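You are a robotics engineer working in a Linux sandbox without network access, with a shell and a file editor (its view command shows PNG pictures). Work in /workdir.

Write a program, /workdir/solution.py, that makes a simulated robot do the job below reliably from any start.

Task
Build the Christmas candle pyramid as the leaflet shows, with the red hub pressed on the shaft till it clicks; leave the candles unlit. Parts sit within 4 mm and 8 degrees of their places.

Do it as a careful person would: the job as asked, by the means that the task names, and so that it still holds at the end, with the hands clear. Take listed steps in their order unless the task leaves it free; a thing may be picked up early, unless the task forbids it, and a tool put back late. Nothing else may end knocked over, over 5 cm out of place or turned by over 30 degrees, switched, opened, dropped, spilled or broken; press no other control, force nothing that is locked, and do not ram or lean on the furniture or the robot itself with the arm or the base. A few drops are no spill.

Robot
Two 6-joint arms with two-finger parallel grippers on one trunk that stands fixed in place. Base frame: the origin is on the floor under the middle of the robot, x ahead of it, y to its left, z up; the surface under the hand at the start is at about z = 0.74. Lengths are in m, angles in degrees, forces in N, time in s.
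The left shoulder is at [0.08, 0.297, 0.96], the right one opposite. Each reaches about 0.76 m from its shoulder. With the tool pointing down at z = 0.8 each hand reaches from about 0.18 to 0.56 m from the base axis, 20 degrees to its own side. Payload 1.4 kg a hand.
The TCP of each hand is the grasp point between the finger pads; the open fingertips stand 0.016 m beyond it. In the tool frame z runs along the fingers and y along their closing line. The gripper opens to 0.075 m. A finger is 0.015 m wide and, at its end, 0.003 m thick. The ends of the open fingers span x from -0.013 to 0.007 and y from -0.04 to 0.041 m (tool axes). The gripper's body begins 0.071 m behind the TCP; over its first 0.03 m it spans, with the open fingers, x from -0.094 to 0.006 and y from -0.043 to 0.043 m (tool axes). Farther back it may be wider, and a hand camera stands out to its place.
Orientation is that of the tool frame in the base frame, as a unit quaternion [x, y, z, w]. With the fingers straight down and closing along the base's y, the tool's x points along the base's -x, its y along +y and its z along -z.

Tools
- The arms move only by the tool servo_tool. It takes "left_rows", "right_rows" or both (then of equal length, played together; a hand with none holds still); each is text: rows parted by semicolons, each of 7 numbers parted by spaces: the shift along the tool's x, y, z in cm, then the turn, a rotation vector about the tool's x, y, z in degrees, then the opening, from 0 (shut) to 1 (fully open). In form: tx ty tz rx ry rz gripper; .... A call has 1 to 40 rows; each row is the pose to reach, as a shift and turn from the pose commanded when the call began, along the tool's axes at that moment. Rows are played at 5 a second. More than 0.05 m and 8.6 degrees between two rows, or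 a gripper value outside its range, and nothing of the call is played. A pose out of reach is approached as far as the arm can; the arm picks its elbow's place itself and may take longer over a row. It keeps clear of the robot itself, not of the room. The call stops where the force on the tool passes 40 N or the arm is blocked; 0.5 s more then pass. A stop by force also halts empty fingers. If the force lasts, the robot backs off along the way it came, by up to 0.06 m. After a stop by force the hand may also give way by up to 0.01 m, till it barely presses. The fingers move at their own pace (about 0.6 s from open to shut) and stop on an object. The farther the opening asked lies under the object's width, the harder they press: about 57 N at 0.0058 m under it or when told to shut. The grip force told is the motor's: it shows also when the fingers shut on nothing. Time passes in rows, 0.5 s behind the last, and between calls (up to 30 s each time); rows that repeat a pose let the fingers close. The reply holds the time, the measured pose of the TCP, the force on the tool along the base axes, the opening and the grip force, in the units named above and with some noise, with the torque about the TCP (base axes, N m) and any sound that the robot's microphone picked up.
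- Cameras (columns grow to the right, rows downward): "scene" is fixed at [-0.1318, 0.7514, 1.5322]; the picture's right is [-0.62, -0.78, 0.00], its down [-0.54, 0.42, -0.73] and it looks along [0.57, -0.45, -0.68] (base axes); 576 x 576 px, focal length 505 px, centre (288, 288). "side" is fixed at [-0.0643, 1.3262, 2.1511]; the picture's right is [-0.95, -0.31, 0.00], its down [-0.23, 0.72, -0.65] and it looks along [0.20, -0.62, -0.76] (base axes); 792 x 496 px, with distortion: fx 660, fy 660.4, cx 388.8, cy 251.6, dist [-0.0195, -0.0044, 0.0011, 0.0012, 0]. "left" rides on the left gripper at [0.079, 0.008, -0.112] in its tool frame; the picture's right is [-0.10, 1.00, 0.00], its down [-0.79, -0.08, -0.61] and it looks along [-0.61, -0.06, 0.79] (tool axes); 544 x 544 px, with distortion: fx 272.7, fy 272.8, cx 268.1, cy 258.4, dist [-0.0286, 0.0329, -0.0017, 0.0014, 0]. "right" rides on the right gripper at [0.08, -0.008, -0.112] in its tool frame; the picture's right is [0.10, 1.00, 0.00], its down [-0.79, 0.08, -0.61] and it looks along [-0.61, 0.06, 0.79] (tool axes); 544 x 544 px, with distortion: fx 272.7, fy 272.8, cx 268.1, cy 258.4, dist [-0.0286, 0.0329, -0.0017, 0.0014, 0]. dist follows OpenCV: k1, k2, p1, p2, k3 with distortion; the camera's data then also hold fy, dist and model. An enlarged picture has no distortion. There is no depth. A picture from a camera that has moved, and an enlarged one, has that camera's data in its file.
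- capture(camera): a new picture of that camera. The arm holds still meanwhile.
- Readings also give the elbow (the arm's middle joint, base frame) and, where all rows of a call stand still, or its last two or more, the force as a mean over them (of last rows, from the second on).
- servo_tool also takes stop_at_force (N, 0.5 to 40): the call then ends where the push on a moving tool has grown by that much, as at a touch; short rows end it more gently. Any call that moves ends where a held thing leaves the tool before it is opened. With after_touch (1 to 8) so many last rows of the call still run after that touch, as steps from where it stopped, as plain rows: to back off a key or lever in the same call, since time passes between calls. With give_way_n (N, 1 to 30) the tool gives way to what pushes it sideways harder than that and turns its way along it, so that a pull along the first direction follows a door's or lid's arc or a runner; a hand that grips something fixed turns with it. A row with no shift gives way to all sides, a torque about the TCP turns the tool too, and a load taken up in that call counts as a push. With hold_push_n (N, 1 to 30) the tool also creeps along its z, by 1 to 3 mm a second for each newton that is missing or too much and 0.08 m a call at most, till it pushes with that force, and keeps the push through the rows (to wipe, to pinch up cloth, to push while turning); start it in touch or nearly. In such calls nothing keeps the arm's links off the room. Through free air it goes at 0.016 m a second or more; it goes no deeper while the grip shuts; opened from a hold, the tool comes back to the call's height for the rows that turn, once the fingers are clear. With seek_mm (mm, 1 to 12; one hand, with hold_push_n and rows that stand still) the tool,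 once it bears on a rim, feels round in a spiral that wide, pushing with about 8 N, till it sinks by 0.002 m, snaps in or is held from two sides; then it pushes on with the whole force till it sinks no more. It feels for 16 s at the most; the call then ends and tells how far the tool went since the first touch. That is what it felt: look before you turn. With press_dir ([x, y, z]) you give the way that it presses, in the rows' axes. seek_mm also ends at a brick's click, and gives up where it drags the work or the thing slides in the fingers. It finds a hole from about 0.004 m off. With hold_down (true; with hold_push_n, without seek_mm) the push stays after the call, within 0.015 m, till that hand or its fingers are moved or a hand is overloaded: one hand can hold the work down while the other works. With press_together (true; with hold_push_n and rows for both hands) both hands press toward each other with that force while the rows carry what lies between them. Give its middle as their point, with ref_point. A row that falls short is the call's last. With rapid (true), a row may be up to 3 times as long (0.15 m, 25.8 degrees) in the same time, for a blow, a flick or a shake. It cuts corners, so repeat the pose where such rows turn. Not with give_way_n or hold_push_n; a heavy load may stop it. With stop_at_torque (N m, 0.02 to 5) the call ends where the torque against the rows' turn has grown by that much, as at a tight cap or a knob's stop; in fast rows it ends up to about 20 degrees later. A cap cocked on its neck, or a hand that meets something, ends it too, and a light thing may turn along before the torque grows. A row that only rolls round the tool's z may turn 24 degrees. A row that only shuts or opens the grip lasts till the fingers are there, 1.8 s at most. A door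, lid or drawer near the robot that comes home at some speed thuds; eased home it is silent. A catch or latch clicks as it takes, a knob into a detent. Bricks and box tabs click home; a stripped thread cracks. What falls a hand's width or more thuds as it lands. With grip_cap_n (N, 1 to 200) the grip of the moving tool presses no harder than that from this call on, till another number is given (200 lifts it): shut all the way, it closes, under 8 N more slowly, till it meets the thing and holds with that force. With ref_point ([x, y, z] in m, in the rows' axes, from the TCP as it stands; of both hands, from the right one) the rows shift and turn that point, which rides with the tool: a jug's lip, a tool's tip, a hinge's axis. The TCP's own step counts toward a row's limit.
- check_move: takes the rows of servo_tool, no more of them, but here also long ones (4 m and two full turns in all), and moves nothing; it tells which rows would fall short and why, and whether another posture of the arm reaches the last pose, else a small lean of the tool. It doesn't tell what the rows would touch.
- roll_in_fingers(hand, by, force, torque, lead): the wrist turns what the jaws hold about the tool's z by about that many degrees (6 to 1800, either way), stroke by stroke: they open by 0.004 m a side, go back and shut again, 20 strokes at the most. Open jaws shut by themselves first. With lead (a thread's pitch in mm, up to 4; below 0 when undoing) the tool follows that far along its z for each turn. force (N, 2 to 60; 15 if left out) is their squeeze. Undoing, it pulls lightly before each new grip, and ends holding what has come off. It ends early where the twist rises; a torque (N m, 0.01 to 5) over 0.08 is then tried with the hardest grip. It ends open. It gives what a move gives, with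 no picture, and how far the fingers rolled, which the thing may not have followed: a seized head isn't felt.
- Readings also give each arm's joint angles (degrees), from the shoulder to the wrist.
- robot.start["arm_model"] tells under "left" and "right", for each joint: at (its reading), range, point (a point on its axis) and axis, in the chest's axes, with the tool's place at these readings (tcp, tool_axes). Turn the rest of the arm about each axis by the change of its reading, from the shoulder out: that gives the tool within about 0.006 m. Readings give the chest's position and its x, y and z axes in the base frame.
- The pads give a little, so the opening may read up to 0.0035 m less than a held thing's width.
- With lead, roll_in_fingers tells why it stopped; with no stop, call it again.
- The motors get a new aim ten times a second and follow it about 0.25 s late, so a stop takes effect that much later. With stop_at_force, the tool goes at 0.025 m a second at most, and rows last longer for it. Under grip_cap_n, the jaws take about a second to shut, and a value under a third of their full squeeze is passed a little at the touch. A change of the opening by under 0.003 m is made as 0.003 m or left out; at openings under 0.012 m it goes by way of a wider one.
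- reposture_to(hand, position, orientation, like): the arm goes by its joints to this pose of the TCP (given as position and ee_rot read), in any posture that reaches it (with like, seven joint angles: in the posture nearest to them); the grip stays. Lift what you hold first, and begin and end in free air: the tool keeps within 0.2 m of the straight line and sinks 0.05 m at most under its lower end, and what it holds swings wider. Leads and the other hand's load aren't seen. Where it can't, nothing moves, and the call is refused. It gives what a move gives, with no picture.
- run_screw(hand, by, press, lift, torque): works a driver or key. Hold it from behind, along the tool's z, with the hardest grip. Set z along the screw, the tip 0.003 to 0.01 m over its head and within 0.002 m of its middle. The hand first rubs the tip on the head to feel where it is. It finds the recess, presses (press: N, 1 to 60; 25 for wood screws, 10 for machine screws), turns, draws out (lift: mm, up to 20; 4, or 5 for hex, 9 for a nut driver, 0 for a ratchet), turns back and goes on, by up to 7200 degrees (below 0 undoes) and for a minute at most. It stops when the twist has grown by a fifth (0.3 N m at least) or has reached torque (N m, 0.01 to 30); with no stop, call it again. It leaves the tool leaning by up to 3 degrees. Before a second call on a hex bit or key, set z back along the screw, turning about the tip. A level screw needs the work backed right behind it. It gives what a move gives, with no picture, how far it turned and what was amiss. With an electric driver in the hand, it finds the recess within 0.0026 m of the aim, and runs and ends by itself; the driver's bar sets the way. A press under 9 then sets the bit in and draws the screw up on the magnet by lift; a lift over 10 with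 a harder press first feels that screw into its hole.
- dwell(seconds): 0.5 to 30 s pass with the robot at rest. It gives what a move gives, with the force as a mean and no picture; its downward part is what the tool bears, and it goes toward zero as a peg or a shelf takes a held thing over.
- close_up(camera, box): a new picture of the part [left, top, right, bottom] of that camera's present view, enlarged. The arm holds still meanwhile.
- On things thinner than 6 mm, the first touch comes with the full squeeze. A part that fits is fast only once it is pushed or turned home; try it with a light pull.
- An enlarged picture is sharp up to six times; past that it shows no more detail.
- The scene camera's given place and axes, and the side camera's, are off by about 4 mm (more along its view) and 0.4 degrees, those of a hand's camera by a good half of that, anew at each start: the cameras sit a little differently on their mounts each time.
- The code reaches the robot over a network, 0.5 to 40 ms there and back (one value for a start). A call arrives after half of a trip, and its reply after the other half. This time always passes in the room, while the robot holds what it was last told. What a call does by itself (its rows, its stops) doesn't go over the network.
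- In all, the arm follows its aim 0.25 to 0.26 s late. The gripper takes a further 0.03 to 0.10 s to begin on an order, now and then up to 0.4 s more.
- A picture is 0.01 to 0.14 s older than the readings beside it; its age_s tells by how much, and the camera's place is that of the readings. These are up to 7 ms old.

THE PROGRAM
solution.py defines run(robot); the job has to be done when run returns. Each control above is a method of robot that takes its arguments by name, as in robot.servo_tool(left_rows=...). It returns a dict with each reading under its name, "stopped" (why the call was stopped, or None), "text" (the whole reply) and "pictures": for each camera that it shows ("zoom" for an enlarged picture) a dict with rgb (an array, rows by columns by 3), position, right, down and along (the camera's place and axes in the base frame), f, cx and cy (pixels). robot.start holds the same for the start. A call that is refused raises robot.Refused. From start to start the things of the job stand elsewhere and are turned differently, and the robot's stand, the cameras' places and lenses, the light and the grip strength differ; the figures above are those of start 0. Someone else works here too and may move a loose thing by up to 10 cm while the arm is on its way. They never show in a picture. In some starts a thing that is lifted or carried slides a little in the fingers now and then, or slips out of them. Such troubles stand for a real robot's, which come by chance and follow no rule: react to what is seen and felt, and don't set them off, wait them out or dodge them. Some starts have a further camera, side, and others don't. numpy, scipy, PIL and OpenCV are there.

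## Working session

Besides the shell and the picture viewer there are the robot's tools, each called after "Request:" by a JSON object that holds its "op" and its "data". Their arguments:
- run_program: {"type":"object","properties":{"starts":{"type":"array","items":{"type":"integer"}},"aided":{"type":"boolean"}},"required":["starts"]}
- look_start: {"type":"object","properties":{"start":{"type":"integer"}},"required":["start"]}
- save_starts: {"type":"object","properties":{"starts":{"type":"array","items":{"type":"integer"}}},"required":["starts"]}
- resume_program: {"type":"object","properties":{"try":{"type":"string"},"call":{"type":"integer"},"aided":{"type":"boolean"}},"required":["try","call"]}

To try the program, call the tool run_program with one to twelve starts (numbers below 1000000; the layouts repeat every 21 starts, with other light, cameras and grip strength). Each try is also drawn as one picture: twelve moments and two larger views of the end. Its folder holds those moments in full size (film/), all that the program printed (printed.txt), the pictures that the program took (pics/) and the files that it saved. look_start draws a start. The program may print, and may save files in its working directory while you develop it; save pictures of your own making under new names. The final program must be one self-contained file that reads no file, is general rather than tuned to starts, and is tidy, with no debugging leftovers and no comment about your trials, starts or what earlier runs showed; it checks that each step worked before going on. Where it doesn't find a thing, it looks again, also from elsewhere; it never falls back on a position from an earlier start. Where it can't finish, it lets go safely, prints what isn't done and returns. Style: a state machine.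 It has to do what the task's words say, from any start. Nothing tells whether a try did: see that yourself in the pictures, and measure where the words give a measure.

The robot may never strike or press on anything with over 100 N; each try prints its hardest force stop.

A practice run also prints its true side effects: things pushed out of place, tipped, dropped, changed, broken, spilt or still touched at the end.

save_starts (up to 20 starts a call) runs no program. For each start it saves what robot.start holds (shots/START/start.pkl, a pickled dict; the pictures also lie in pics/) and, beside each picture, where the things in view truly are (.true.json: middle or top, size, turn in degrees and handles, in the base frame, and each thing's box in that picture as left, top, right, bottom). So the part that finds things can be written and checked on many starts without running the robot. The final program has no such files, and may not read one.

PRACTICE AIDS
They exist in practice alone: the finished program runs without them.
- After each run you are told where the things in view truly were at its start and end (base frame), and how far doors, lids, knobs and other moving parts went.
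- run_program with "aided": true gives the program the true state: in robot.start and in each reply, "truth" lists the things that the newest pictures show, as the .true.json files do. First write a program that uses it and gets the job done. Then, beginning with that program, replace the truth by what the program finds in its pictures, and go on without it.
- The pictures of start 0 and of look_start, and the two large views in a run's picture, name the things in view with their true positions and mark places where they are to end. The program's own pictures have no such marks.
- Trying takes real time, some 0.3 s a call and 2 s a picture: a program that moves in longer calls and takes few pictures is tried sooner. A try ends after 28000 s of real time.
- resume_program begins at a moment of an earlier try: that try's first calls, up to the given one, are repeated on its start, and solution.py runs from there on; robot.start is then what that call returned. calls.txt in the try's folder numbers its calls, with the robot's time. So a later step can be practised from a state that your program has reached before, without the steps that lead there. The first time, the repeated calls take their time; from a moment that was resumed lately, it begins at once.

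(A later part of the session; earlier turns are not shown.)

Request:
{"op": "run_program", "data": {"starts": [63,64,70,71,72,73,75,76,79,80,82,83]}}

```text
start 63: the program ran to its end; ended at 1890 s after 1442 calls; force stops 2, the hardest at 40 N; side effects: none; picture: runs/035_start63/film.png
truly, at the start (base frame, m): eight-sided pyramid base middle [0.52, 0.21, 0.758], turned -90.0 degrees; white turntable middle [0.565, -0.109, 0.84], turned -90.0 degrees; wooden snowman middle [0.294, 0.41, 0.769], turned 92.0 degrees; wooden fir tree middle [0.34, 0.473, 0.782], turned 13.0 degrees; wooden fir tree middle [0.314, 0.17, 0.782], turned 150.0 degrees; turned pillar middle [0.432, 0.072, 0.819], turned -90.0 degrees; turned pillar middle [0.432, 0.026, 0.819], turned -90.0 degrees; turned pillar middle [0.432, -0.02, 0.819], turned -90.0 degrees; turned pillar middle [0.432, -0.066, 0.819], turned -90.0 degrees; top cross middle [0.565, 0.018, 0.761], turned -90.0 degrees; fan paddle middle [0.433, 0.53, 0.771], turned -90.0 degrees; fan paddle middle [0.354, 0.597, 0.749], turned -87.0 degrees; fan paddle middle [0.454, 0.395, 0.756], turned -12.0 degrees; fan paddle middle [0.569, 0.53, 0.771], turned -90.0 degrees; fan paddle middle [0.569, 0.455, 0.771], turned -90.0 degrees; fan paddle middle [0.569, 0.38, 0.771], turned -90.0 degrees
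truly, at the end (base frame, m): eight-sided pyramid base middle [0.522, 0.211, 0.758], turned -88.0 degrees; white turntable middle [0.523, 0.211, 0.845], turned -21.0 degrees; wooden snowman middle [0.51, 0.178, 0.801], turned -23.0 degrees; wooden fir tree middle [0.558, 0.216, 0.804], turned -33.0 degrees; wooden fir tree middle [0.501, 0.238, 0.805], turned 1.0 degrees; turned pillar middle [0.573, 0.265, 0.824], turned -73.0 degrees; turned pillar middle [0.469, 0.261, 0.824], turned -39.0 degrees; turned pillar middle [0.473, 0.157, 0.824], turned -66.0 degrees; turned pillar middle [0.577, 0.16, 0.824], turned -55.0 degrees; top cross middle [0.523, 0.21, 0.894], turned -88.0 degrees; fan paddle middle [0.58, 0.257, 0.939], turned -51.0 degrees; fan paddle middle [0.355, 0.597, 0.749], turned -87.0 degrees; fan paddle middle [0.457, 0.237, 0.94], turned 69.0 degrees; fan paddle middle [0.536, 0.14, 0.94], turned -171.0 degrees; fan paddle middle [0.591, 0.186, 0.939], turned -111.0 degrees; fan paddle middle [0.513, 0.282, 0.94], turned 9.0 degrees
Not done: paddle (1). Last trouble: the fingers do not get round the paddle.
seated 19 troubles 10 calls 1442

start 64: the program ran to its end; ended at 1275 s after 1085 calls; force stops 0; side effects: none; picture: runs/035_start64/film.png
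truly, at the start (base frame, m): eight-sided pyramid base middle [0.47, 0.01, 0.758], turned -90.0 degrees; white turntable middle [0.515, -0.309, 0.84], turned -90.0 degrees; wooden snowman middle [0.364, 0.15, 0.778], turned -140.0 degrees; wooden fir tree middle [0.291, 0.253, 0.782], turned 111.0 degrees; wooden fir tree middle [0.246, -0.11, 0.773], turned 93.0 degrees; turned pillar middle [0.382, -0.128, 0.819], turned -90.0 degrees; turned pillar middle [0.382, -0.174, 0.819], turned -90.0 degrees; turned pillar middle [0.382, -0.22, 0.819], turned -90.0 degrees; turned pillar middle [0.382, -0.266, 0.819], turned -90.0 degrees; top cross middle [0.515, -0.182, 0.761], turned -90.0 degrees; fan paddle middle [0.383, 0.33, 0.771], turned -90.0 degrees; fan paddle middle [0.383, 0.255, 0.771], turned -90.0 degrees; fan paddle middle [0.266, 0.163, 0.759], turned -128.0 degrees; fan paddle middle [0.519, 0.33, 0.771], turned -90.0 degrees; fan paddle middle [0.519, 0.255, 0.771], turned -90.0 degrees; fan paddle middle [0.519, 0.18, 0.771], turned -90.0 degrees
truly, at the end (base frame, m): eight-sided pyramid base middle [0.472, 0.016, 0.758], turned -91.0 degrees; white turntable middle [0.472, 0.016, 0.845], turned -88.0 degrees; wooden snowman middle [0.437, 0.015, 0.801], turned -87.0 degrees; wooden fir tree middle [0.489, 0.047, 0.804], turned 161.0 degrees; wooden fir tree middle [0.49, -0.014, 0.804], turned -108.0 degrees; turned pillar middle [0.525, 0.067, 0.824], turned -64.0 degrees; turned pillar middle [0.419, -0.035, 0.824], turned -81.0 degrees; turned pillar middle [0.523, -0.037, 0.824], turned -96.0 degrees; turned pillar middle [0.421, 0.069, 0.824], turned -54.0 degrees; top cross middle [0.473, 0.016, 0.894], turned -91.0 degrees; fan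 paddle middle [0.471, 0.088, 0.94], turned 1.0 degrees; fan paddle middle [0.533, 0.053, 0.94], turned -59.0 degrees; fan paddle middle [0.409, 0.05, 0.94], turned 61.0 degrees; fan paddle middle [0.535, -0.019, 0.94], turned -119.0 degrees; fan paddle middle [0.474, -0.056, 0.94], turned -179.0 degrees; fan paddle middle [0.411, -0.022, 0.94], turned 121.0 degrees
The pyramid is built.
seated 20 troubles 0 calls 1085

start 70: the program ran to its end; ended at 1363 s after 1201 calls; force stops 0; side effects: none; picture: runs/035_start70/film.png
truly, at the start (base frame, m): eight-sided pyramid base middle [0.563, 0.163, 0.758], turned 90.0 degrees; white turntable middle [0.555, -0.164, 0.84], turned -92.0 degrees; wooden snowman middle [0.409, 0.263, 0.778], turned -7.0 degrees; wooden fir tree middle [0.349, 0.394, 0.782], turned -85.0 degrees; wooden fir tree middle [0.404, 0.088, 0.782], turned 140.0 degrees; turned pillar middle [0.428, 0.021, 0.819], turned -92.0 degrees; turned pillar middle [0.427, -0.024, 0.819], turned -92.0 degrees; turned pillar middle [0.425, -0.07, 0.819], turned -92.0 degrees; turned pillar middle [0.424, -0.116, 0.819], turned -92.0 degrees; top cross middle [0.559, -0.037, 0.761], turned -92.0 degrees; fan paddle middle [0.403, 0.494, 0.772], turned -134.0 degrees; fan paddle middle [0.441, 0.404, 0.771], turned -92.0 degrees; fan paddle middle [0.356, 0.327, 0.764], turned -107.0 degrees; fan paddle middle [0.579, 0.475, 0.771], turned -92.0 degrees; fan paddle middle [0.577, 0.4, 0.771], turned -92.0 degrees; fan paddle middle [0.574, 0.325, 0.771], turned -92.0 degrees
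truly, at the end (base frame, m): eight-sided pyramid base middle [0.524, 0.164, 0.758], turned 90.0 degrees; white turntable middle [0.524, 0.164, 0.845], turned -89.0 degrees; wooden snowman middle [0.489, 0.163, 0.801], turned -85.0 degrees; wooden fir tree middle [0.541, 0.195, 0.804], turned -35.0 degrees; wooden fir tree middle [0.543, 0.134, 0.804], turned 75.0 degrees; turned pillar middle [0.577, 0.215, 0.824], turned -88.0 degrees; turned pillar middle [0.576, 0.111, 0.824], turned -76.0 degrees; turned pillar middle [0.472, 0.216, 0.824], turned -96.0 degrees; turned pillar middle [0.472, 0.112, 0.824], turned -79.0 degrees; top cross middle [0.525, 0.164, 0.894], turned -90.0 degrees; fan paddle middle [0.526, 0.236, 0.94], turned -1.0 degrees; fan paddle middle [0.524, 0.093, 0.94], turned 179.0 degrees; fan paddle middle [0.587, 0.2, 0.939], turned -61.0 degrees; fan paddle middle [0.462, 0.129, 0.94], turned 119.0 degrees; fan paddle middle [0.587, 0.128, 0.94], turned -121.0 degrees; fan paddle middle [0.463, 0.201, 0.94], turned 59.0 degrees
The pyramid is built.
seated 20 troubles 2 calls 1201

start 71: the program ran to its end; ended at 1249 s after 1141 calls; force stops 0; side effects: none; picture: runs/035_start71/film.png
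truly, at the start (base frame, m): eight-sided pyramid base middle [0.556, 0.038, 0.758], turned -90.0 degrees; white turntable middle [0.622, -0.301, 0.84], turned -90.0 degrees; wooden snowman middle [0.368, 0.128, 0.778], turned -153.0 degrees; wooden fir tree middle [0.352, 0.215, 0.773], turned 20.0 degrees; wooden fir tree middle [0.374, 0.04, 0.782], turned -69.0 degrees; turned pillar middle [0.489, -0.12, 0.819], turned -90.0 degrees; turned pillar middle [0.489, -0.166, 0.819], turned -90.0 degrees; turned pillar middle [0.489, -0.212, 0.819], turned -90.0 degrees; turned pillar middle [0.489, -0.258, 0.819], turned -90.0 degrees; top cross middle [0.622, -0.174, 0.761], turned -90.0 degrees; fan paddle middle [0.489, 0.338, 0.771], turned -90.0 degrees; fan paddle middle [0.353, 0.307, 0.752], turned -66.0 degrees; fan paddle middle [0.489, 0.188, 0.771], turned -90.0 degrees; fan paddle middle [0.662, 0.386, 0.754], turned 88.0 degrees; fan paddle middle [0.625, 0.263, 0.771], turned -90.0 degrees; fan paddle middle [0.625, 0.188, 0.771], turned -90.0 degrees
truly, at the end (base frame, m): eight-sided pyramid base middle [0.559, 0.043, 0.758], turned -85.0 degrees; white turntable middle [0.56, 0.042, 0.845], turned -53.0 degrees; wooden snowman middle [0.531, 0.022, 0.8], turned -52.0 degrees; wooden fir tree middle [0.555, 0.078, 0.805], turned 174.0 degrees; wooden fir tree middle [0.592, 0.029, 0.804], turned -59.0 degrees; turned pillar middle [0.607, 0.099, 0.824], turned -27.0 degrees; turned pillar middle [0.512, -0.013, 0.824], turned -144.0 degrees; turned pillar middle [0.616, -0.005, 0.825], turned -81.0 degrees; turned pillar middle [0.503, 0.091, 0.824], turned -63.0 degrees; top cross middle [0.559, 0.042, 0.894], turned -85.0 degrees; fan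 paddle middle [0.604, -0.016, 0.939], turned -142.0 degrees; fan paddle middle [0.533, -0.026, 0.939], turned 158.0 degrees; fan paddle middle [0.568, -0.215, 0.759], turned 25.0 degrees; fan paddle middle [0.662, 0.386, 0.754], turned 88.0 degrees; fan paddle middle [0.516, 0.34, 0.756], turned -145.0 degrees; fan paddle middle [0.415, -0.267, 0.756], turned -144.0 degrees
Not done: paddle (4). Last trouble: the paddle is not where it was.
seated 16 troubles 10 calls 1141

start 72: the program ran to its end; ended at 1194 s after 1126 calls; force stops 0; side effects: none; picture: runs/035_start72/film.png
truly, at the start (base frame, m): eight-sided pyramid base middle [0.52, 0.06, 0.758], turned -90.0 degrees; white turntable middle [0.565, -0.259, 0.84], turned -90.0 degrees; wooden snowman middle [0.325, 0.208, 0.778], turned -14.0 degrees; wooden fir tree middle [0.29, 0.139, 0.773], turned -115.0 degrees; wooden fir tree middle [0.314, -0.174, 0.782], turned -164.0 degrees; turned pillar middle [0.432, -0.078, 0.819], turned -90.0 degrees; turned pillar middle [0.432, -0.124, 0.819], turned -90.0 degrees; turned pillar middle [0.432, -0.17, 0.819], turned -90.0 degrees; turned pillar middle [0.432, -0.216, 0.819], turned -90.0 degrees; top cross middle [0.565, -0.132, 0.761], turned -90.0 degrees; fan paddle middle [0.349, 0.436, 0.756], turned -48.0 degrees; fan paddle middle [0.433, 0.305, 0.771], turned -90.0 degrees; fan paddle middle [0.433, 0.23, 0.771], turned -90.0 degrees; fan paddle middle [0.495, 0.384, 0.771], turned 118.0 degrees; fan paddle middle [0.569, 0.305, 0.771], turned -90.0 degrees; fan paddle middle [0.569, 0.23, 0.771], turned -90.0 degrees
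truly, at the end (base frame, m): eight-sided pyramid base middle [0.519, 0.065, 0.758], turned -88.0 degrees; white turntable middle [0.519, 0.065, 0.845], turned -86.0 degrees; wooden snowman middle [0.484, 0.063, 0.801], turned -85.0 degrees; wooden fir tree middle [0.534, 0.097, 0.805], turned 49.0 degrees; wooden fir tree middle [0.538, 0.037, 0.804], turned 162.0 degrees; turned pillar middle [0.569, 0.119, 0.824], turned -50.0 degrees; turned pillar middle [0.466, 0.116, 0.824], turned -52.0 degrees; turned pillar middle [0.573, 0.015, 0.824], turned -101.0 degrees; turned pillar middle [0.468, 0.012, 0.824], turned -76.0 degrees; top cross middle [0.52, 0.065, 0.894], turned -88.0 degrees; fan paddle middle [0.516, 0.137, 0.94], turned 2.0 degrees; fan paddle middle [0.521, -0.007, 0.94], turned -178.0 degrees; fan paddle middle [0.58, 0.102, 0.94], turned -58.0 degrees; fan paddle middle [0.456, 0.099, 0.94], turned 62.0 degrees; fan paddle middle [0.582, 0.031, 0.94], turned -118.0 degrees; fan paddle middle [0.458, 0.027, 0.94], turned 122.0 degrees
The pyramid is built.
seated 20 troubles 1 calls 1126

start 73: the program ran to its end; ended at 1408 s after 1153 calls; force stops 0; side effects: none; picture: runs/035_start73/film.png
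truly, at the start (base frame, m): eight-sided pyramid base middle [0.52, 0.06, 0.758], turned -90.0 degrees; white turntable middle [0.565, -0.259, 0.84], turned -90.0 degrees; wooden snowman middle [0.313, 0.107, 0.778], turned 145.0 degrees; wooden fir tree middle [0.427, 0.183, 0.761], turned -142.0 degrees; wooden fir tree middle [0.3, 0.057, 0.773], turned -11.0 degrees; turned pillar middle [0.432, -0.078, 0.819], turned -90.0 degrees; turned pillar middle [0.432, -0.124, 0.819], turned -90.0 degrees; turned pillar middle [0.432, -0.17, 0.819], turned -90.0 degrees; turned pillar middle [0.432, -0.216, 0.819], turned -90.0 degrees; top cross middle [0.565, -0.132, 0.761], turned -90.0 degrees; fan paddle middle [0.433, 0.38, 0.771], turned -90.0 degrees; fan paddle middle [0.433, 0.305, 0.771], turned -90.0 degrees; fan paddle middle [0.288, 0.325, 0.752], turned -58.0 degrees; fan paddle middle [0.605, 0.386, 0.756], turned 47.0 degrees; fan paddle middle [0.616, 0.233, 0.756], turned 175.0 degrees; fan paddle middle [0.497, 0.204, 0.762], turned -89.0 degrees
truly, at the end (base frame, m): eight-sided pyramid base middle [0.519, 0.052, 0.758], turned -89.0 degrees; white turntable middle [0.519, 0.052, 0.845], turned -86.0 degrees; wooden snowman middle [0.484, 0.05, 0.8], turned -87.0 degrees; wooden fir tree middle [0.538, 0.023, 0.804], turned -120.0 degrees; wooden fir tree middle [0.534, 0.083, 0.805], turned 163.0 degrees; turned pillar middle [0.572, 0.001, 0.824], turned -93.0 degrees; turned pillar middle [0.57, 0.105, 0.824], turned -50.0 degrees; turned pillar middle [0.466, 0.104, 0.824], turned -77.0 degrees; turned pillar middle [0.467, -0.001, 0.824], turned -59.0 degrees; top cross middle [0.519, 0.052, 0.894], turned -89.0 degrees; fan paddle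 middle [0.579, 0.092, 0.94], turned -56.0 degrees; fan paddle middle [0.524, -0.02, 0.94], turned -176.0 degrees; fan paddle middle [0.515, 0.124, 0.94], turned 4.0 degrees; fan paddle middle [0.455, 0.084, 0.94], turned 64.0 degrees; fan paddle middle [0.459, 0.012, 0.94], turned 124.0 degrees; fan paddle middle [0.583, 0.019, 0.94], turned -118.0 degrees
The pyramid is built.
seated 20 troubles 4 calls 1153

start 75: the program ran to its end; ended at 1133 s after 1039 calls; force stops 0; side effects: none; picture: runs/035_start75/film.png
truly, at the start (base frame, m): eight-sided pyramid base middle [0.52, 0.16, 0.758], turned -90.0 degrees; white turntable middle [0.565, -0.159, 0.84], turned -90.0 degrees; wooden snowman middle [0.358, 0.216, 0.781], turned -90.0 degrees; wooden fir tree middle [0.292, 0.22, 0.773], turned 0.0 degrees; wooden fir tree middle [0.363, -0.082, 0.782], turned -168.0 degrees; turned pillar middle [0.432, 0.022, 0.819], turned -90.0 degrees; turned pillar middle [0.432, -0.024, 0.819], turned -90.0 degrees; turned pillar middle [0.432, -0.07, 0.819], turned -90.0 degrees; turned pillar middle [0.432, -0.116, 0.819], turned -90.0 degrees; top cross middle [0.565, -0.032, 0.761], turned -90.0 degrees; fan paddle middle [0.433, 0.48, 0.771], turned -90.0 degrees; fan paddle middle [0.466, 0.383, 0.756], turned -164.0 degrees; fan paddle middle [0.298, 0.334, 0.756], turned 9.0 degrees; fan paddle middle [0.588, 0.497, 0.766], turned 109.0 degrees; fan paddle middle [0.569, 0.405, 0.771], turned -90.0 degrees; fan paddle middle [0.569, 0.33, 0.771], turned -90.0 degrees
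truly, at the end (base frame, m): eight-sided pyramid base middle [0.515, 0.16, 0.758], turned -88.0 degrees; white turntable middle [0.515, 0.16, 0.845], turned -84.0 degrees; wooden snowman middle [0.481, 0.157, 0.801], turned -88.0 degrees; wooden fir tree middle [0.53, 0.192, 0.804], turned 78.0 degrees; wooden fir tree middle [0.536, 0.132, 0.804], turned -167.0 degrees; turned pillar middle [0.566, 0.213, 0.824], turned -77.0 degrees; turned pillar middle [0.464, 0.107, 0.824], turned -115.0 degrees; turned pillar middle [0.569, 0.109, 0.824], turned -16.0 degrees; turned pillar middle [0.461, 0.21, 0.824], turned -50.0 degrees; top cross middle [0.516, 0.16, 0.894], turned -89.0 degrees; fan paddle middle [0.519, 0.088, 0.94], turned -177.0 degrees; fan paddle middle [0.455, 0.12, 0.94], turned 123.0 degrees; fan paddle middle [0.512, 0.232, 0.94], turned 3.0 degrees; fan paddle middle [0.451, 0.193, 0.94], turned 63.0 degrees; fan paddle middle [0.579, 0.127, 0.94], turned -117.0 degrees; fan paddle middle [0.576, 0.199, 0.94], turned -57.0 degrees
The pyramid is built.
seated 20 troubles 0 calls 1039

start 76: the program ran to its end; ended at 1964 s after 1768 calls; force stops 0; side effects: none; picture: runs/035_start76/film.png
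truly, at the start (base frame, m): eight-sided pyramid base middle [0.571, 0.108, 0.758], turned -88.0 degrees; white turntable middle [0.629, -0.209, 0.84], turned -88.0 degrees; wooden snowman middle [0.407, 0.158, 0.781], turned -88.0 degrees; wooden fir tree middle [0.351, 0.414, 0.782], turned 114.0 degrees; wooden fir tree middle [0.368, 0.017, 0.782], turned 108.0 degrees; turned pillar middle [0.488, -0.033, 0.819], turned -88.0 degrees; turned pillar middle [0.49, -0.079, 0.819], turned -88.0 degrees; turned pillar middle [0.492, -0.125, 0.819], turned -88.0 degrees; turned pillar middle [0.494, -0.171, 0.819], turned -88.0 degrees; top cross middle [0.623, -0.082, 0.761], turned -88.0 degrees; fan paddle middle [0.407, 0.507, 0.756], turned -25.0 degrees; fan paddle middle [0.474, 0.349, 0.771], turned -88.0 degrees; fan paddle middle [0.338, 0.285, 0.752], turned -65.0 degrees; fan paddle middle [0.607, 0.43, 0.771], turned -88.0 degrees; fan paddle middle [0.642, 0.355, 0.762], turned -98.0 degrees; fan paddle middle [0.538, 0.258, 0.761], turned 40.0 degrees
truly, at the end (base frame, m): eight-sided pyramid base middle [0.573, 0.1, 0.758], turned -86.0 degrees; white turntable middle [0.573, 0.101, 0.845], turned -84.0 degrees; wooden snowman middle [0.538, 0.097, 0.801], turned -81.0 degrees; wooden fir tree middle [0.587, 0.133, 0.804], turned -106.0 degrees; wooden fir tree middle [0.593, 0.073, 0.804], turned 104.0 degrees; turned pillar middle [0.628, 0.052, 0.824], turned -76.0 degrees; turned pillar middle [0.622, 0.156, 0.824], turned -41.0 degrees; turned pillar middle [0.525, 0.045, 0.824], turned -56.0 degrees; turned pillar middle [0.518, 0.149, 0.824], turned -55.0 degrees; top cross middle [0.573, 0.101, 0.894], turned -86.0 degrees; fan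 paddle middle [0.515, 0.059, 0.94], turned 126.0 degrees; fan paddle middle [0.639, 0.071, 0.939], turned -114.0 degrees; fan paddle middle [0.58, 0.029, 0.94], turned -174.0 degrees; fan paddle middle [0.568, 0.172, 0.941], turned 3.0 degrees; fan paddle middle [0.508, 0.13, 0.94], turned 66.0 degrees; fan paddle middle [0.632, 0.143, 0.94], turned -54.0 degrees
The pyramid is built.
seated 20 troubles 10 calls 1768

start 79: the program ran to its end; ended at 1451 s after 1249 calls; force stops 0; side effects: none; picture: runs/035_start79/film.png
truly, at the start (base frame, m): eight-sided pyramid base middle [0.57, 0.01, 0.758], turned -90.0 degrees; white turntable middle [0.615, -0.309, 0.84], turned -90.0 degrees; wooden snowman middle [0.651, 0.195, 0.778], turned -158.0 degrees; wooden fir tree middle [0.446, 0.129, 0.764], turned 114.0 degrees; wooden fir tree middle [0.408, 0.01, 0.785], turned -90.0 degrees; turned pillar middle [0.482, -0.128, 0.819], turned -90.0 degrees; turned pillar middle [0.482, -0.174, 0.819], turned -90.0 degrees; turned pillar middle [0.482, -0.22, 0.819], turned -90.0 degrees; turned pillar middle [0.482, -0.266, 0.819], turned -90.0 degrees; top cross middle [0.615, -0.182, 0.761], turned -90.0 degrees; fan paddle middle [0.468, 0.344, 0.771], turned 56.0 degrees; fan paddle middle [0.483, 0.255, 0.771], turned -90.0 degrees; fan paddle middle [0.548, 0.169, 0.767], turned -93.0 degrees; fan paddle middle [0.619, 0.33, 0.771], turned -90.0 degrees; fan paddle middle [0.619, 0.255, 0.771], turned -90.0 degrees; fan paddle middle [0.348, 0.228, 0.751], turned -156.0 degrees
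truly, at the end (base frame, m): eight-sided pyramid base middle [0.573, 0.004, 0.758], turned -92.0 degrees; white turntable middle [0.573, 0.004, 0.845], turned -92.0 degrees; wooden snowman middle [0.537, 0.005, 0.8], turned -95.0 degrees; wooden fir tree middle [0.591, 0.034, 0.804], turned -130.0 degrees; wooden fir tree middle [0.589, -0.027, 0.805], turned 69.0 degrees; turned pillar middle [0.627, 0.054, 0.824], turned -86.0 degrees; turned pillar middle [0.623, -0.05, 0.824], turned -100.0 degrees; turned pillar middle [0.522, 0.058, 0.824], turned -48.0 degrees; turned pillar middle [0.518, -0.046, 0.824], turned -59.0 degrees; top cross middle [0.573, 0.004, 0.894], turned -92.0 degrees; fan paddle middle [0.511, 0.041, 0.94], turned 59.0 degrees; fan paddle middle [0.57, -0.068, 0.94], turned 179.0 degrees; fan paddle middle [0.635, 0.04, 0.941], turned -59.0 degrees; fan paddle middle [0.634, -0.034, 0.94], turned -122.0 degrees; fan paddle middle [0.574, 0.076, 0.94], turned -1.0 degrees; fan paddle middle [0.509, -0.03, 0.94], turned 118.0 degrees
The pyramid is built.
seated 20 troubles 0 calls 1249

start 80: the program ran to its end; ended at 1407 s after 1223 calls; force stops 0; side effects: none; picture: runs/035_start80/film.png
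truly, at the start (base frame, m): eight-sided pyramid base middle [0.47, 0.06, 0.758], turned -90.0 degrees; white turntable middle [0.515, -0.259, 0.84], turned -90.0 degrees; wooden snowman middle [0.238, 0.16, 0.769], turned 105.0 degrees; wooden fir tree middle [0.279, 0.412, 0.782], turned 91.0 degrees; wooden fir tree middle [0.248, 0.069, 0.773], turned 178.0 degrees; turned pillar middle [0.382, -0.078, 0.819], turned -90.0 degrees; turned pillar middle [0.382, -0.124, 0.819], turned -90.0 degrees; turned pillar middle [0.382, -0.17, 0.819], turned -90.0 degrees; turned pillar middle [0.382, -0.216, 0.819], turned -90.0 degrees; top cross middle [0.515, -0.132, 0.761], turned -90.0 degrees; fan paddle middle [0.383, 0.38, 0.771], turned -90.0 degrees; fan paddle middle [0.383, 0.305, 0.771], turned -90.0 degrees; fan paddle middle [0.383, 0.23, 0.771], turned -90.0 degrees; fan paddle middle [0.535, 0.392, 0.767], turned -56.0 degrees; fan paddle middle [0.519, 0.305, 0.771], turned -90.0 degrees; fan paddle middle [0.542, 0.201, 0.756], turned -87.0 degrees
truly, at the end (base frame, m): eight-sided pyramid base middle [0.472, 0.055, 0.758], turned -93.0 degrees; white turntable middle [0.472, 0.055, 0.845], turned -91.0 degrees; wooden snowman middle [0.438, 0.056, 0.8], turned -95.0 degrees; wooden fir tree middle [0.489, 0.025, 0.804], turned 53.0 degrees; wooden fir tree middle [0.49, 0.085, 0.805], turned -124.0 degrees; turned pillar middle [0.417, 0.005, 0.824], turned -78.0 degrees; turned pillar middle [0.527, 0.104, 0.824], turned -39.0 degrees; turned pillar middle [0.423, 0.11, 0.824], turned -45.0 degrees; turned pillar middle [0.522, 0.0, 0.824], turned -68.0 degrees; top cross middle [0.473, 0.055, 0.894], turned -93.0 degrees; fan paddle middle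 [0.473, 0.127, 0.94], turned -1.0 degrees; fan paddle middle [0.471, -0.017, 0.94], turned 179.0 degrees; fan paddle middle [0.534, 0.018, 0.94], turned -121.0 degrees; fan paddle middle [0.409, 0.02, 0.94], turned 119.0 degrees; fan paddle middle [0.535, 0.09, 0.94], turned -61.0 degrees; fan paddle middle [0.41, 0.092, 0.94], turned 59.0 degrees
The pyramid is built.
seated 20 troubles 1 calls 1223

start 82: the program ran to its end; ended at 1519 s after 1307 calls; force stops 0; side effects: none; picture: runs/035_start82/film.png
truly, at the start (base frame, m): eight-sided pyramid base middle [0.601, 0.089, 0.758], turned -3.0 degrees; white turntable middle [0.609, -0.259, 0.84], turned -91.0 degrees; wooden snowman middle [0.465, 0.171, 0.778], turned -7.0 degrees; wooden fir tree middle [0.377, 0.302, 0.782], turned 102.0 degrees; wooden fir tree middle [0.439, 0.053, 0.782], turned 125.0 degrees; turned pillar middle [0.48, -0.076, 0.819], turned -91.0 degrees; turned pillar middle [0.479, -0.122, 0.819], turned -91.0 degrees; turned pillar middle [0.478, -0.168, 0.819], turned -91.0 degrees; turned pillar middle [0.477, -0.214, 0.819], turned -91.0 degrees; top cross middle [0.612, -0.132, 0.761], turned -91.0 degrees; fan paddle middle [0.441, 0.396, 0.772], turned -125.0 degrees; fan paddle middle [0.486, 0.307, 0.771], turned -91.0 degrees; fan paddle middle [0.485, 0.232, 0.771], turned -91.0 degrees; fan paddle middle [0.657, 0.4, 0.755], turned -91.0 degrees; fan paddle middle [0.623, 0.267, 0.771], turned -150.0 degrees; fan paddle middle [0.353, 0.135, 0.751], turned -174.0 degrees
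truly, at the end (base frame, m): eight-sided pyramid base middle [0.576, 0.089, 0.758], turned 2.0 degrees; white turntable middle [0.576, 0.089, 0.845], turned -83.0 degrees; wooden snowman middle [0.541, 0.085, 0.801], turned -80.0 degrees; wooden fir tree middle [0.589, 0.122, 0.804], turned 78.0 degrees; wooden fir tree middle [0.597, 0.062, 0.805], turned -179.0 degrees; turned pillar middle [0.626, 0.143, 0.824], turned -71.0 degrees; turned pillar middle [0.526, 0.035, 0.824], turned -72.0 degrees; turned pillar middle [0.522, 0.139, 0.824], turned -45.0 degrees; turned pillar middle [0.629, 0.039, 0.824], turned -78.0 degrees; top cross middle [0.576, 0.089, 0.894], turned 2.0 degrees; fan paddle middle [0.568, 0.161, 0.939], turned 6.0 degrees; fan paddle middle [0.642, 0.061, 0.94], turned -114.0 degrees; fan paddle middle [0.584, 0.018, 0.94], turned -174.0 degrees; fan paddle middle [0.511, 0.119, 0.94], turned 66.0 degrees; fan paddle middle [0.634, 0.132, 0.94], turned -54.0 degrees; fan paddle middle [0.518, 0.047, 0.94], turned 126.0 degrees
The pyramid is built.
seated 20 troubles 2 calls 1307

start 83: the program ran to its end; ended at 1525 s after 1375 calls; force stops 0; side effects: none; picture: runs/035_start83/film.png
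truly, at the start (base frame, m): eight-sided pyramid base middle [0.573, 0.156, 0.758], turned -91.0 degrees; white turntable middle [0.612, -0.164, 0.84], turned -91.0 degrees; wooden snowman middle [0.462, 0.282, 0.761], turned -77.0 degrees; wooden fir tree middle [0.377, 0.285, 0.782], turned -80.0 degrees; wooden fir tree middle [0.372, 0.069, 0.782], turned -95.0 degrees; turned pillar middle [0.482, 0.019, 0.819], turned -91.0 degrees; turned pillar middle [0.482, -0.027, 0.819], turned -91.0 degrees; turned pillar middle [0.481, -0.073, 0.819], turned -91.0 degrees; turned pillar middle [0.48, -0.119, 0.819], turned -91.0 degrees; top cross middle [0.614, -0.037, 0.761], turned -91.0 degrees; fan paddle middle [0.49, 0.477, 0.771], turned -91.0 degrees; fan paddle middle [0.489, 0.402, 0.771], turned -91.0 degrees; fan paddle middle [0.488, 0.327, 0.771], turned -91.0 degrees; fan paddle middle [0.626, 0.475, 0.771], turned -91.0 degrees; fan paddle middle [0.369, 0.449, 0.753], turned 151.0 degrees; fan paddle middle [0.624, 0.325, 0.771], turned -91.0 degrees
truly, at the end (base frame, m): eight-sided pyramid base middle [0.571, 0.159, 0.758], turned -89.0 degrees; white turntable middle [0.571, 0.159, 0.845], turned -89.0 degrees; wooden snowman middle [0.536, 0.158, 0.8], turned -86.0 degrees; wooden fir tree middle [0.588, 0.19, 0.804], turned -70.0 degrees; wooden fir tree middle [0.589, 0.13, 0.804], turned 83.0 degrees; turned pillar middle [0.622, 0.212, 0.824], turned -92.0 degrees; turned pillar middle [0.623, 0.108, 0.824], turned -35.0 degrees; turned pillar middle [0.519, 0.106, 0.824], turned -69.0 degrees; turned pillar middle [0.518, 0.21, 0.824], turned -55.0 degrees; top cross middle [0.57, 0.159, 0.894], turned -89.0 degrees; fan paddle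 middle [0.635, 0.127, 0.94], turned -117.0 degrees; fan paddle middle [0.575, 0.087, 0.94], turned -177.0 degrees; fan paddle middle [0.631, 0.199, 0.94], turned -57.0 degrees; fan paddle middle [0.507, 0.192, 0.94], turned 63.0 degrees; fan paddle middle [0.567, 0.231, 0.94], turned 3.0 degrees; fan paddle middle [0.511, 0.12, 0.94], turned 123.0 degrees
The pyramid is built.
seated 20 troubles 4 calls 1375
```

```bash
cd /workdir; mkdir -p dev/old/r035; cp src/* dev/old/r035/; for s in 63 70 71 72 73 76 80 82 83; do echo "--- $s"; awk '/^== /{st=$2" "$4} /^   route/{rt=$2} /^!! /{print st, rt, substr($0,11,140)}' runs/035_start$s/dev.txt; done
```

```text
--- 63
take 916 paddle  Stopped('stopped in row 4 (left hand): the force on the tool passed its limit at 40 N (the readings are from after the stop); the commanded
plan 968 snowman  NoWay('no grip brings the snowman to its place') 
plan 1051 snowman  NoWay('not in sight: snowman') 
plan 1089 snowman  NoWay('not in sight: snowman') 
plan 1132 snowman  NoWay('not in sight: snowman') 
plan 1174 snowman  NoWay('not in sight: snowman') 
plan 1216 snowman  NoWay('not in sight: snowman') 
plan 1258 snowman  NoWay('not in sight: snowman') 
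take 1308 paddle  Stopped('stopped in row 4 (left hand): the force on the tool passed its limit at 40 N (the readings are from after the stop); the commanded
take 1380 paddle  Blocked('the fingers do not get round the paddle') 
--- 70
survey 0   Blocked('the tray is not in sight') 
survey 21   Blocked('the tray is not in sight') 
--- 71
put 818 paddle  Lost('the paddle is not where it was') 
put 837 paddle  Lost('the paddle is not where it was') 
put 858 paddle  Lost('the paddle is not where it was') 
put 879 paddle  Lost('the paddle is not where it was') 
put 954 paddle  Lost('the paddle is not where it was') 
put 973 paddle  Lost('the paddle is not where it was') 
put 993 paddle  Lost('the paddle is not where it was') 
put 1020 paddle  Lost('the paddle is not where it was') 
put 1095 paddle  Lost('the paddle is not where it was') 
put 1121 paddle  Lost('the paddle is not where it was') 
--- 72
take 617 hub  Lost('the hub is not where it was') 
--- 73
plan 885 paddle  NoWay('no grip brings the paddle to its place') 
plan 892 paddle  NoWay('no grip brings the paddle to its place') 
plan 898 paddle  NoWay('no grip brings the paddle to its place') 
plan 904 paddle  NoWay('no grip brings the paddle to its place') 
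--- 76
put 724 paddle  Lost('the paddle is not where it was') 
put 737 paddle  Lost('the paddle is not where it was') 
take 1012 paddle  Blocked('the fingers do not get round the paddle') 
take 1084 paddle  Blocked('the fingers do not get round the paddle') 
take 1159 paddle  Blocked('the fingers do not get round the paddle') 
take 1241 paddle  Blocked('the fingers do not get round the paddle') 
take 1316 paddle  Blocked('the fingers do not get round the paddle') 
take 1387 paddle  Blocked('the fingers do not get round the paddle') 
take 1466 paddle  Blocked('the fingers do not get round the paddle') 
take 1544 paddle  Blocked('the fingers do not get round the paddle') 
--- 80
take 828 paddle  NoWay('no free way') 
--- 82
steer 1144 paddle  NoWay('out of reach') 
steer 1188 paddle  NoWay('out of reach') 
--- 83
put 1032 paddle  Lost('the paddle is not where it was') 
put 1113 paddle  Lost('the paddle is not where it was') 
put 1134 paddle  Lost('the paddle is not where it was') 
put 1154 paddle  Lost('the paddle is not where it was') 
```

View /workdir/runs/035_start82/film.png

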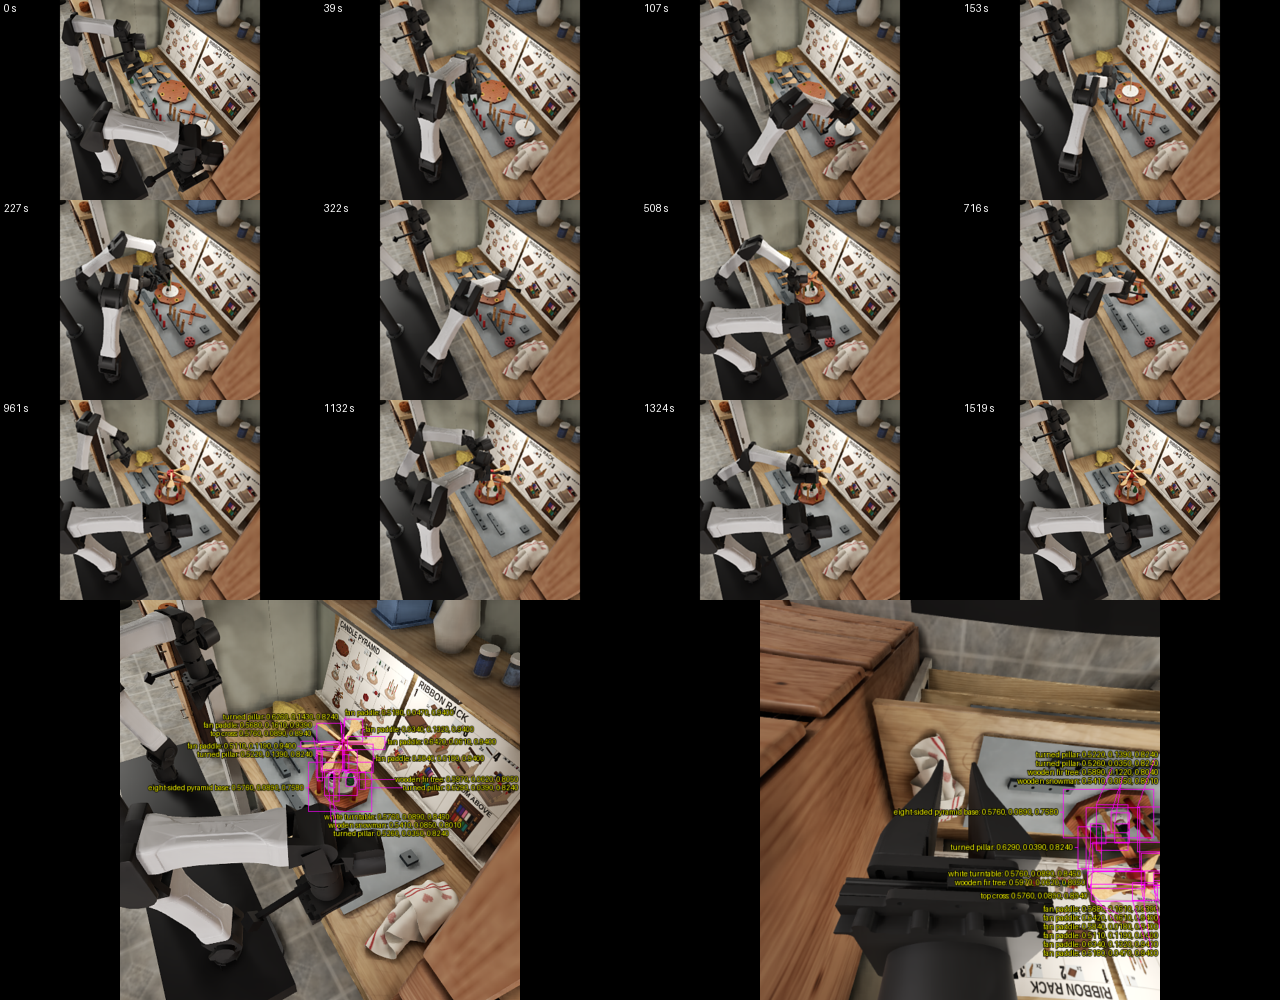

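```bash
cd /workdir; awk '/^== /{n=$4} n>=790 && n<=880' runs/035_start71/dev.txt | grep -v hover | cut -c1-200 | head -90
```

```text
== verify call 806 cpu 109
== choose call 806 cpu 109
== plan call 806 cpu 109
   route paddle 5.3 [('left', 48, array([35.,  0., 19.]))] turn 0 1.4s
== take call 806 cpu 110
     look 186 tray 0.93/592 | l  -0.5   0.2   0.6   0.0   0.1   0.0 m2
       paddle    0.87/131   0.1  -0.6  -0.1  -1.6  -0.3   0.4 | sd   1.6   0.4   0.6   0.7   0.3   0.2
     look 187 tray 0.92/485 | l  -0.6   0.7  -0.6   0.0   0.1   0.1 m1
       paddle    0.86/84   -0.8  -0.1   0.4  -0.3   0.2  -0.0 | sd   1.1   0.4   0.3   0.6   0.2   0.3
   grasp miss [ 0.62 -1.2  -0.51] [-4.83 -0.96  2.22]
   width 9.0 10.3
   lifted [ 3.45 -0.05 -2.94]
     look 188 tray 0.98/594 | l  -0.5  -0.2  -0.8  -0.0   0.2  -0.0 m1
       paddle    0.91/109   0.0   0.6  -0.9  -0.3   0.5  -0.2 | sd   0.7   0.2   1.2   0.8   0.4   0.7
   twin [ 4.31 -1.17]
== plan call 818 cpu 111
   route paddle 6.7 [] turn 0 0.0s
== put call 818 cpu 111
   put left lean 49 [  2.49  26.27 177.74] 6.7
   eyes 1 [array([ 0.9 ,  0.06, -0.43])] 0.11589826912019792
     look 189 tray 0.62/53 | l  -0.2   0.0  -0.7   0.2   0.1  -0.1 m1
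       paddle    0.93/113  -0.1  -0.1   0.2   0.4   0.2  -0.5 | sd   0.7   0.2   1.2   0.8   0.4   0.7
       hub       0.97/281   0.0   0.0   0.1   0.3   0.2  -0.0 | sd   0.7   0.7   0.3   0.8   0.7   0.9
       turntable 0.00/0    -0.0   0.0   0.1  -0.1   0.3  -0.1 | sd   0.6   0.6   0.3   0.6   0.6   1.7
       base      0.00/0    -0.0   0.1   0.0  -0.0   0.0  -0.0 | sd   1.6   1.7   0.0   0.0   0.0   1.2
   twin [ 3.92 -1.64]
   at [  0.57   1.76 -16.99] [ 0.89  0.59 -0.  ] short [ 0.2   0.69 -1.95] [-8.6   5.32 -3.72]
     look 190 tray 0.96/56 | l  -0.3   0.0  -0.4   0.0   0.1  -0.0 m0
       paddle    0.89/64   -0.5   0.0   0.5  -0.1   0.1   0.0 | sd   0.7   0.3   1.1   0.7   0.3   0.7
       hub       0.92/337  -0.0   0.0  -0.0   0.0  -0.1   0.0 | sd   0.7   0.7   0.3   0.6   0.5   0.9
       turntable 0.00/0     0.0   0.0  -0.0   0.0  -0.0   0.1 | sd   0.6   0.6   0.3   0.5   0.4   1.5
       base      0.00/0     0.0   0.0  -0.0   0.0  -0.0   0.0 | sd   1.2   1.3   0.0   0.0   0.0   1.1
   at [-0.29 -0.1  -4.02] [ 0.05 -0.19  0.08] short [-0.02 -0.43  0.69] [-6.92  4.13 -1.7 ]
     look 191 tray 0.98/60 | l  -0.0   0.0  -0.4   0.0  -0.0   0.0 m0
       paddle    0.81/21    0.2  -0.0   0.1   0.0   0.0  -0.0 | sd   0.8   0.4   1.1   0.7   0.3   0.8
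       hub       0.89/344   0.0  -0.1   0.1   0.0   0.0  -0.0 | sd   0.7   0.7   0.3   0.5   0.4   0.9
       turntable 0.00/0     0.0  -0.0   0.0   0.0   0.1  -0.2 | sd   0.6   0.6   0.3   0.4   0.4   1.5
       base      0.00/0     0.3  -0.0   0.0  -0.0   0.0  -0.0 | sd   1.1   1.2   0.0   0.0   0.0   1.1
   at [-0.39 -0.19  4.86] [-0.03 -0.09 -0.28] short [-0.97  0.48  1.4 ] [ 5.81 -2.64  1.09]
     look 192 tray 0.98/54 | l   0.6  -0.0   1.3  -0.1  -0.2   0.1 m2
       paddle    0.00/0     0.0   0.0   0.0   0.0   0.0   0.0 | sd   1.1   0.5   1.5   0.9   1.4   1.0
       hub       0.89/352   0.1  -0.1  -0.0   0.0   0.3  -0.0 | sd   0.7   0.7   0.3   0.5   0.4   0.8
       turntable 0.00/0    -0.0  -0.0  -0.0  -0.0   0.4  -0.0 | sd   0.7   0.7   0.3   0.4   0.4   1.6
       base      0.00/0     0.3  -0.2  -0.0  -0.0   0.0  -0.0 | sd   1.0   1.1   0.0   0.0   0.0   1.1
     look 193 WIDE tray 0.98/53 | l   0.8  -0.1   1.1  -0.1  -0.2   0.0 m2
       paddle    0.00/0     0.0   0.0   0.0   0.0   0.0   0.0 | sd   7.3   3.8  11.1   5.3  14.0   5.3
       hub       0.89/352   0.0  -0.0  -0.1  -0.1   0.4  -0.0 | sd   2.2   2.2   0.9   2.1   2.0   0.9
       turntable 0.00/0     0.0  -0.0  -0.1   0.0   0.5  -0.2 | sd   2.2   2.2   0.9   2.0   2.0   4.5
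       base      0.00/0     0.1  -0.2  -0.0   0.0   0.0  -0.0 | sd   5.6   5.6   0.0   0.0   0.0   4.3
!! trouble Lost('the paddle is not where it was') 
== recover call 830 cpu 112
     look 194 tray 0.85/272 | l   0.0  -0.0   0.0  -0.0  -0.0   0.0 m0 | r   1.1  -1.5   0.1  -0.1  -0.2  -0.0 m5
   regain 0.91 [-0.31 -0.03  0.22 -0.4  -0.35  0.57]
== plan call 837 cpu 113
   route paddle 5.7 [] turn 0 0.0s
== put call 837 cpu 113
   put left lean 48 [  4.06  26.49 177.75] 5.7
   eyes 1 [array([ 0.9 ,  0.05, -0.44])] 0.1156656175853392
     look 195 tray 0.74/54 | l  -0.1   0.2  -0.8   0.0   0.1   0.0 m1
       paddle    0.87/105  -0.1  -0.1   0.2   0.1   0.2   0.3 | sd   0.9   0.2   1.5   0.9   0.4   0.8
       hub       0.98/297  -0.1  -0.0   0.2  -0.1   0.2  -0.0 | sd   0.9   0.9   0.4   0.8   0.7   0.9
       turntable 0.00/0    -0.1  -0.1   0.2   0.2  -0.2  -0.5 | sd   0.9   0.9   0.4   0.7   0.7   2.0
       base      0.00/0    -0.3  -0.6   0.0  -0.0   0.0  -0.0 | sd   1.8   1.9   0.0   0.0   0.0   1.6
   twin [ 3.82 -1.89]
   at [ -1.18  -2.18 -13.79] [-0.39 -0.56 -0.41] short [-0.31 -1.07  0.11] [ 4.42 -4.16  1.36]
     look 196 tray 0.95/55 | l  -0.2   0.2  -0.6   0.0   0.1   0.0 m1
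       paddle    0.86/68   -0.4  -0.0   0.5  -0.0  -0.0   0.0 | sd   0.8   0.3   1.2   0.7   0.3   0.8
       hub       0.93/335  -0.1  -0.0   0.1  -0.1   0.0   0.0 | sd   0.8   0.9   0.3   0.6   0.5   0.8
       turntable 0.00/0    -0.0  -0.1   0.1   0.1  -0.1   0.1 | sd   0.8   0.9   0.3   0.5   0.5   1.6
       base      0.00/0    -0.2  -0.5   0.0  -0.0  -0.0   0.0 | sd   1.4   1.5   0.0   0.0   0.0   1.4
   at [-1.25 -0.43 -4.79] [-0.43 -0.71 -0.03] short [-0.58 -0.01  0.98] [ 4.01 -2.26  0.76]
     look 197 tray 0.98/59 | l   0.0  -0.2   0.5   0.0  -0.0  -0.0 m0
       paddle    0.86/29    0.2  -0.1  -0.0   0.1   0.1  -0.0 | sd   0.9   0.3   1.2   0.7   0.3   0.8
       hub       0.90/343   0.0   0.0  -0.0   0.0  -0.1   0.0 | sd   0.8   0.8   0.3   0.5   0.5   0.8
       turntable 0.00/0     0.0   0.1  -0.0  -0.0  -0.0   0.0 | sd   0.8   0.8   0.3   0.4   0.4   1.6
       base      0.00/0     0.1   0.3  -0.0   0.0  -0.0   0.0 | sd   1.2   1.3   0.0   0.0   0.0   1.3
   at [-0.66  0.48  1.92] [ 0.1  -0.23  0.06] short [-0.54 -0.24  0.9 ] [ 2.22 -2.18  0.43]
     look 198 tray 0.95/56 | l   0.6   0.0   1.0  -0.0  -0.1   0.0 m1
       paddle    0.00/0     0.0   0.0   0.0   0.0  -0.0   0.0 | sd   1.1   0.5   1.6   0.9   1.4   1.0
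       hub       0.88/346  -0.1   0.0  -0.0  -0.0   0.0   0.0 | sd   0.8   0.8   0.3   0.5   0.4   0.8
       turntable 0.00/0    -0.1  -0.0  -0.0   0.0  -0.1   0.0 | sd   0.8   0.8   0.3   0.4   0.4   1.7
       base      0.00/0    -0.2  -0.1  -0.0   0.0  -0.0  -0.0 | sd   1.1   1.2   0.0   0.0   0.0   1.3
     look 199 WIDE tray 0.95/55 | l   0.6  -0.1   0.9  -0.0  -0.1   0.0 m1
       paddle    0.38/10   -0.3   0.3   3.2   0.1  -7.1   0.6 | sd   4.9   3.6   6.9   5.1   4.2   5.1
       hub       0.89/347  -0.0  -0.0  -0.1  -0.1   0.1   0.0 | sd   2.2   2.2   0.9   2.1   2.0   0.8
       turntable 0.00/0    -0.0  -0.0  -0.1   0.1  -0.1  -0.0 | sd   2.2   2.2   0.9   2.0   2.0   4.6
       base      0.00/0    -0.2  -0.1  -0.0   0.0  -0.0  -0.0 | sd   5.6   5.6   0.0   0.0   0.0   4.4
!! trouble Lost('the paddle is not where it was') 
== recover call 851 cpu 114
     look 200 tray 0.89/276 | l   0.1  -0.0   0.2   0.0  -0.0  -0.0 m0 | r   0.5  -1.0  -0.1  -0.1  -0.1   0.0 m3
```

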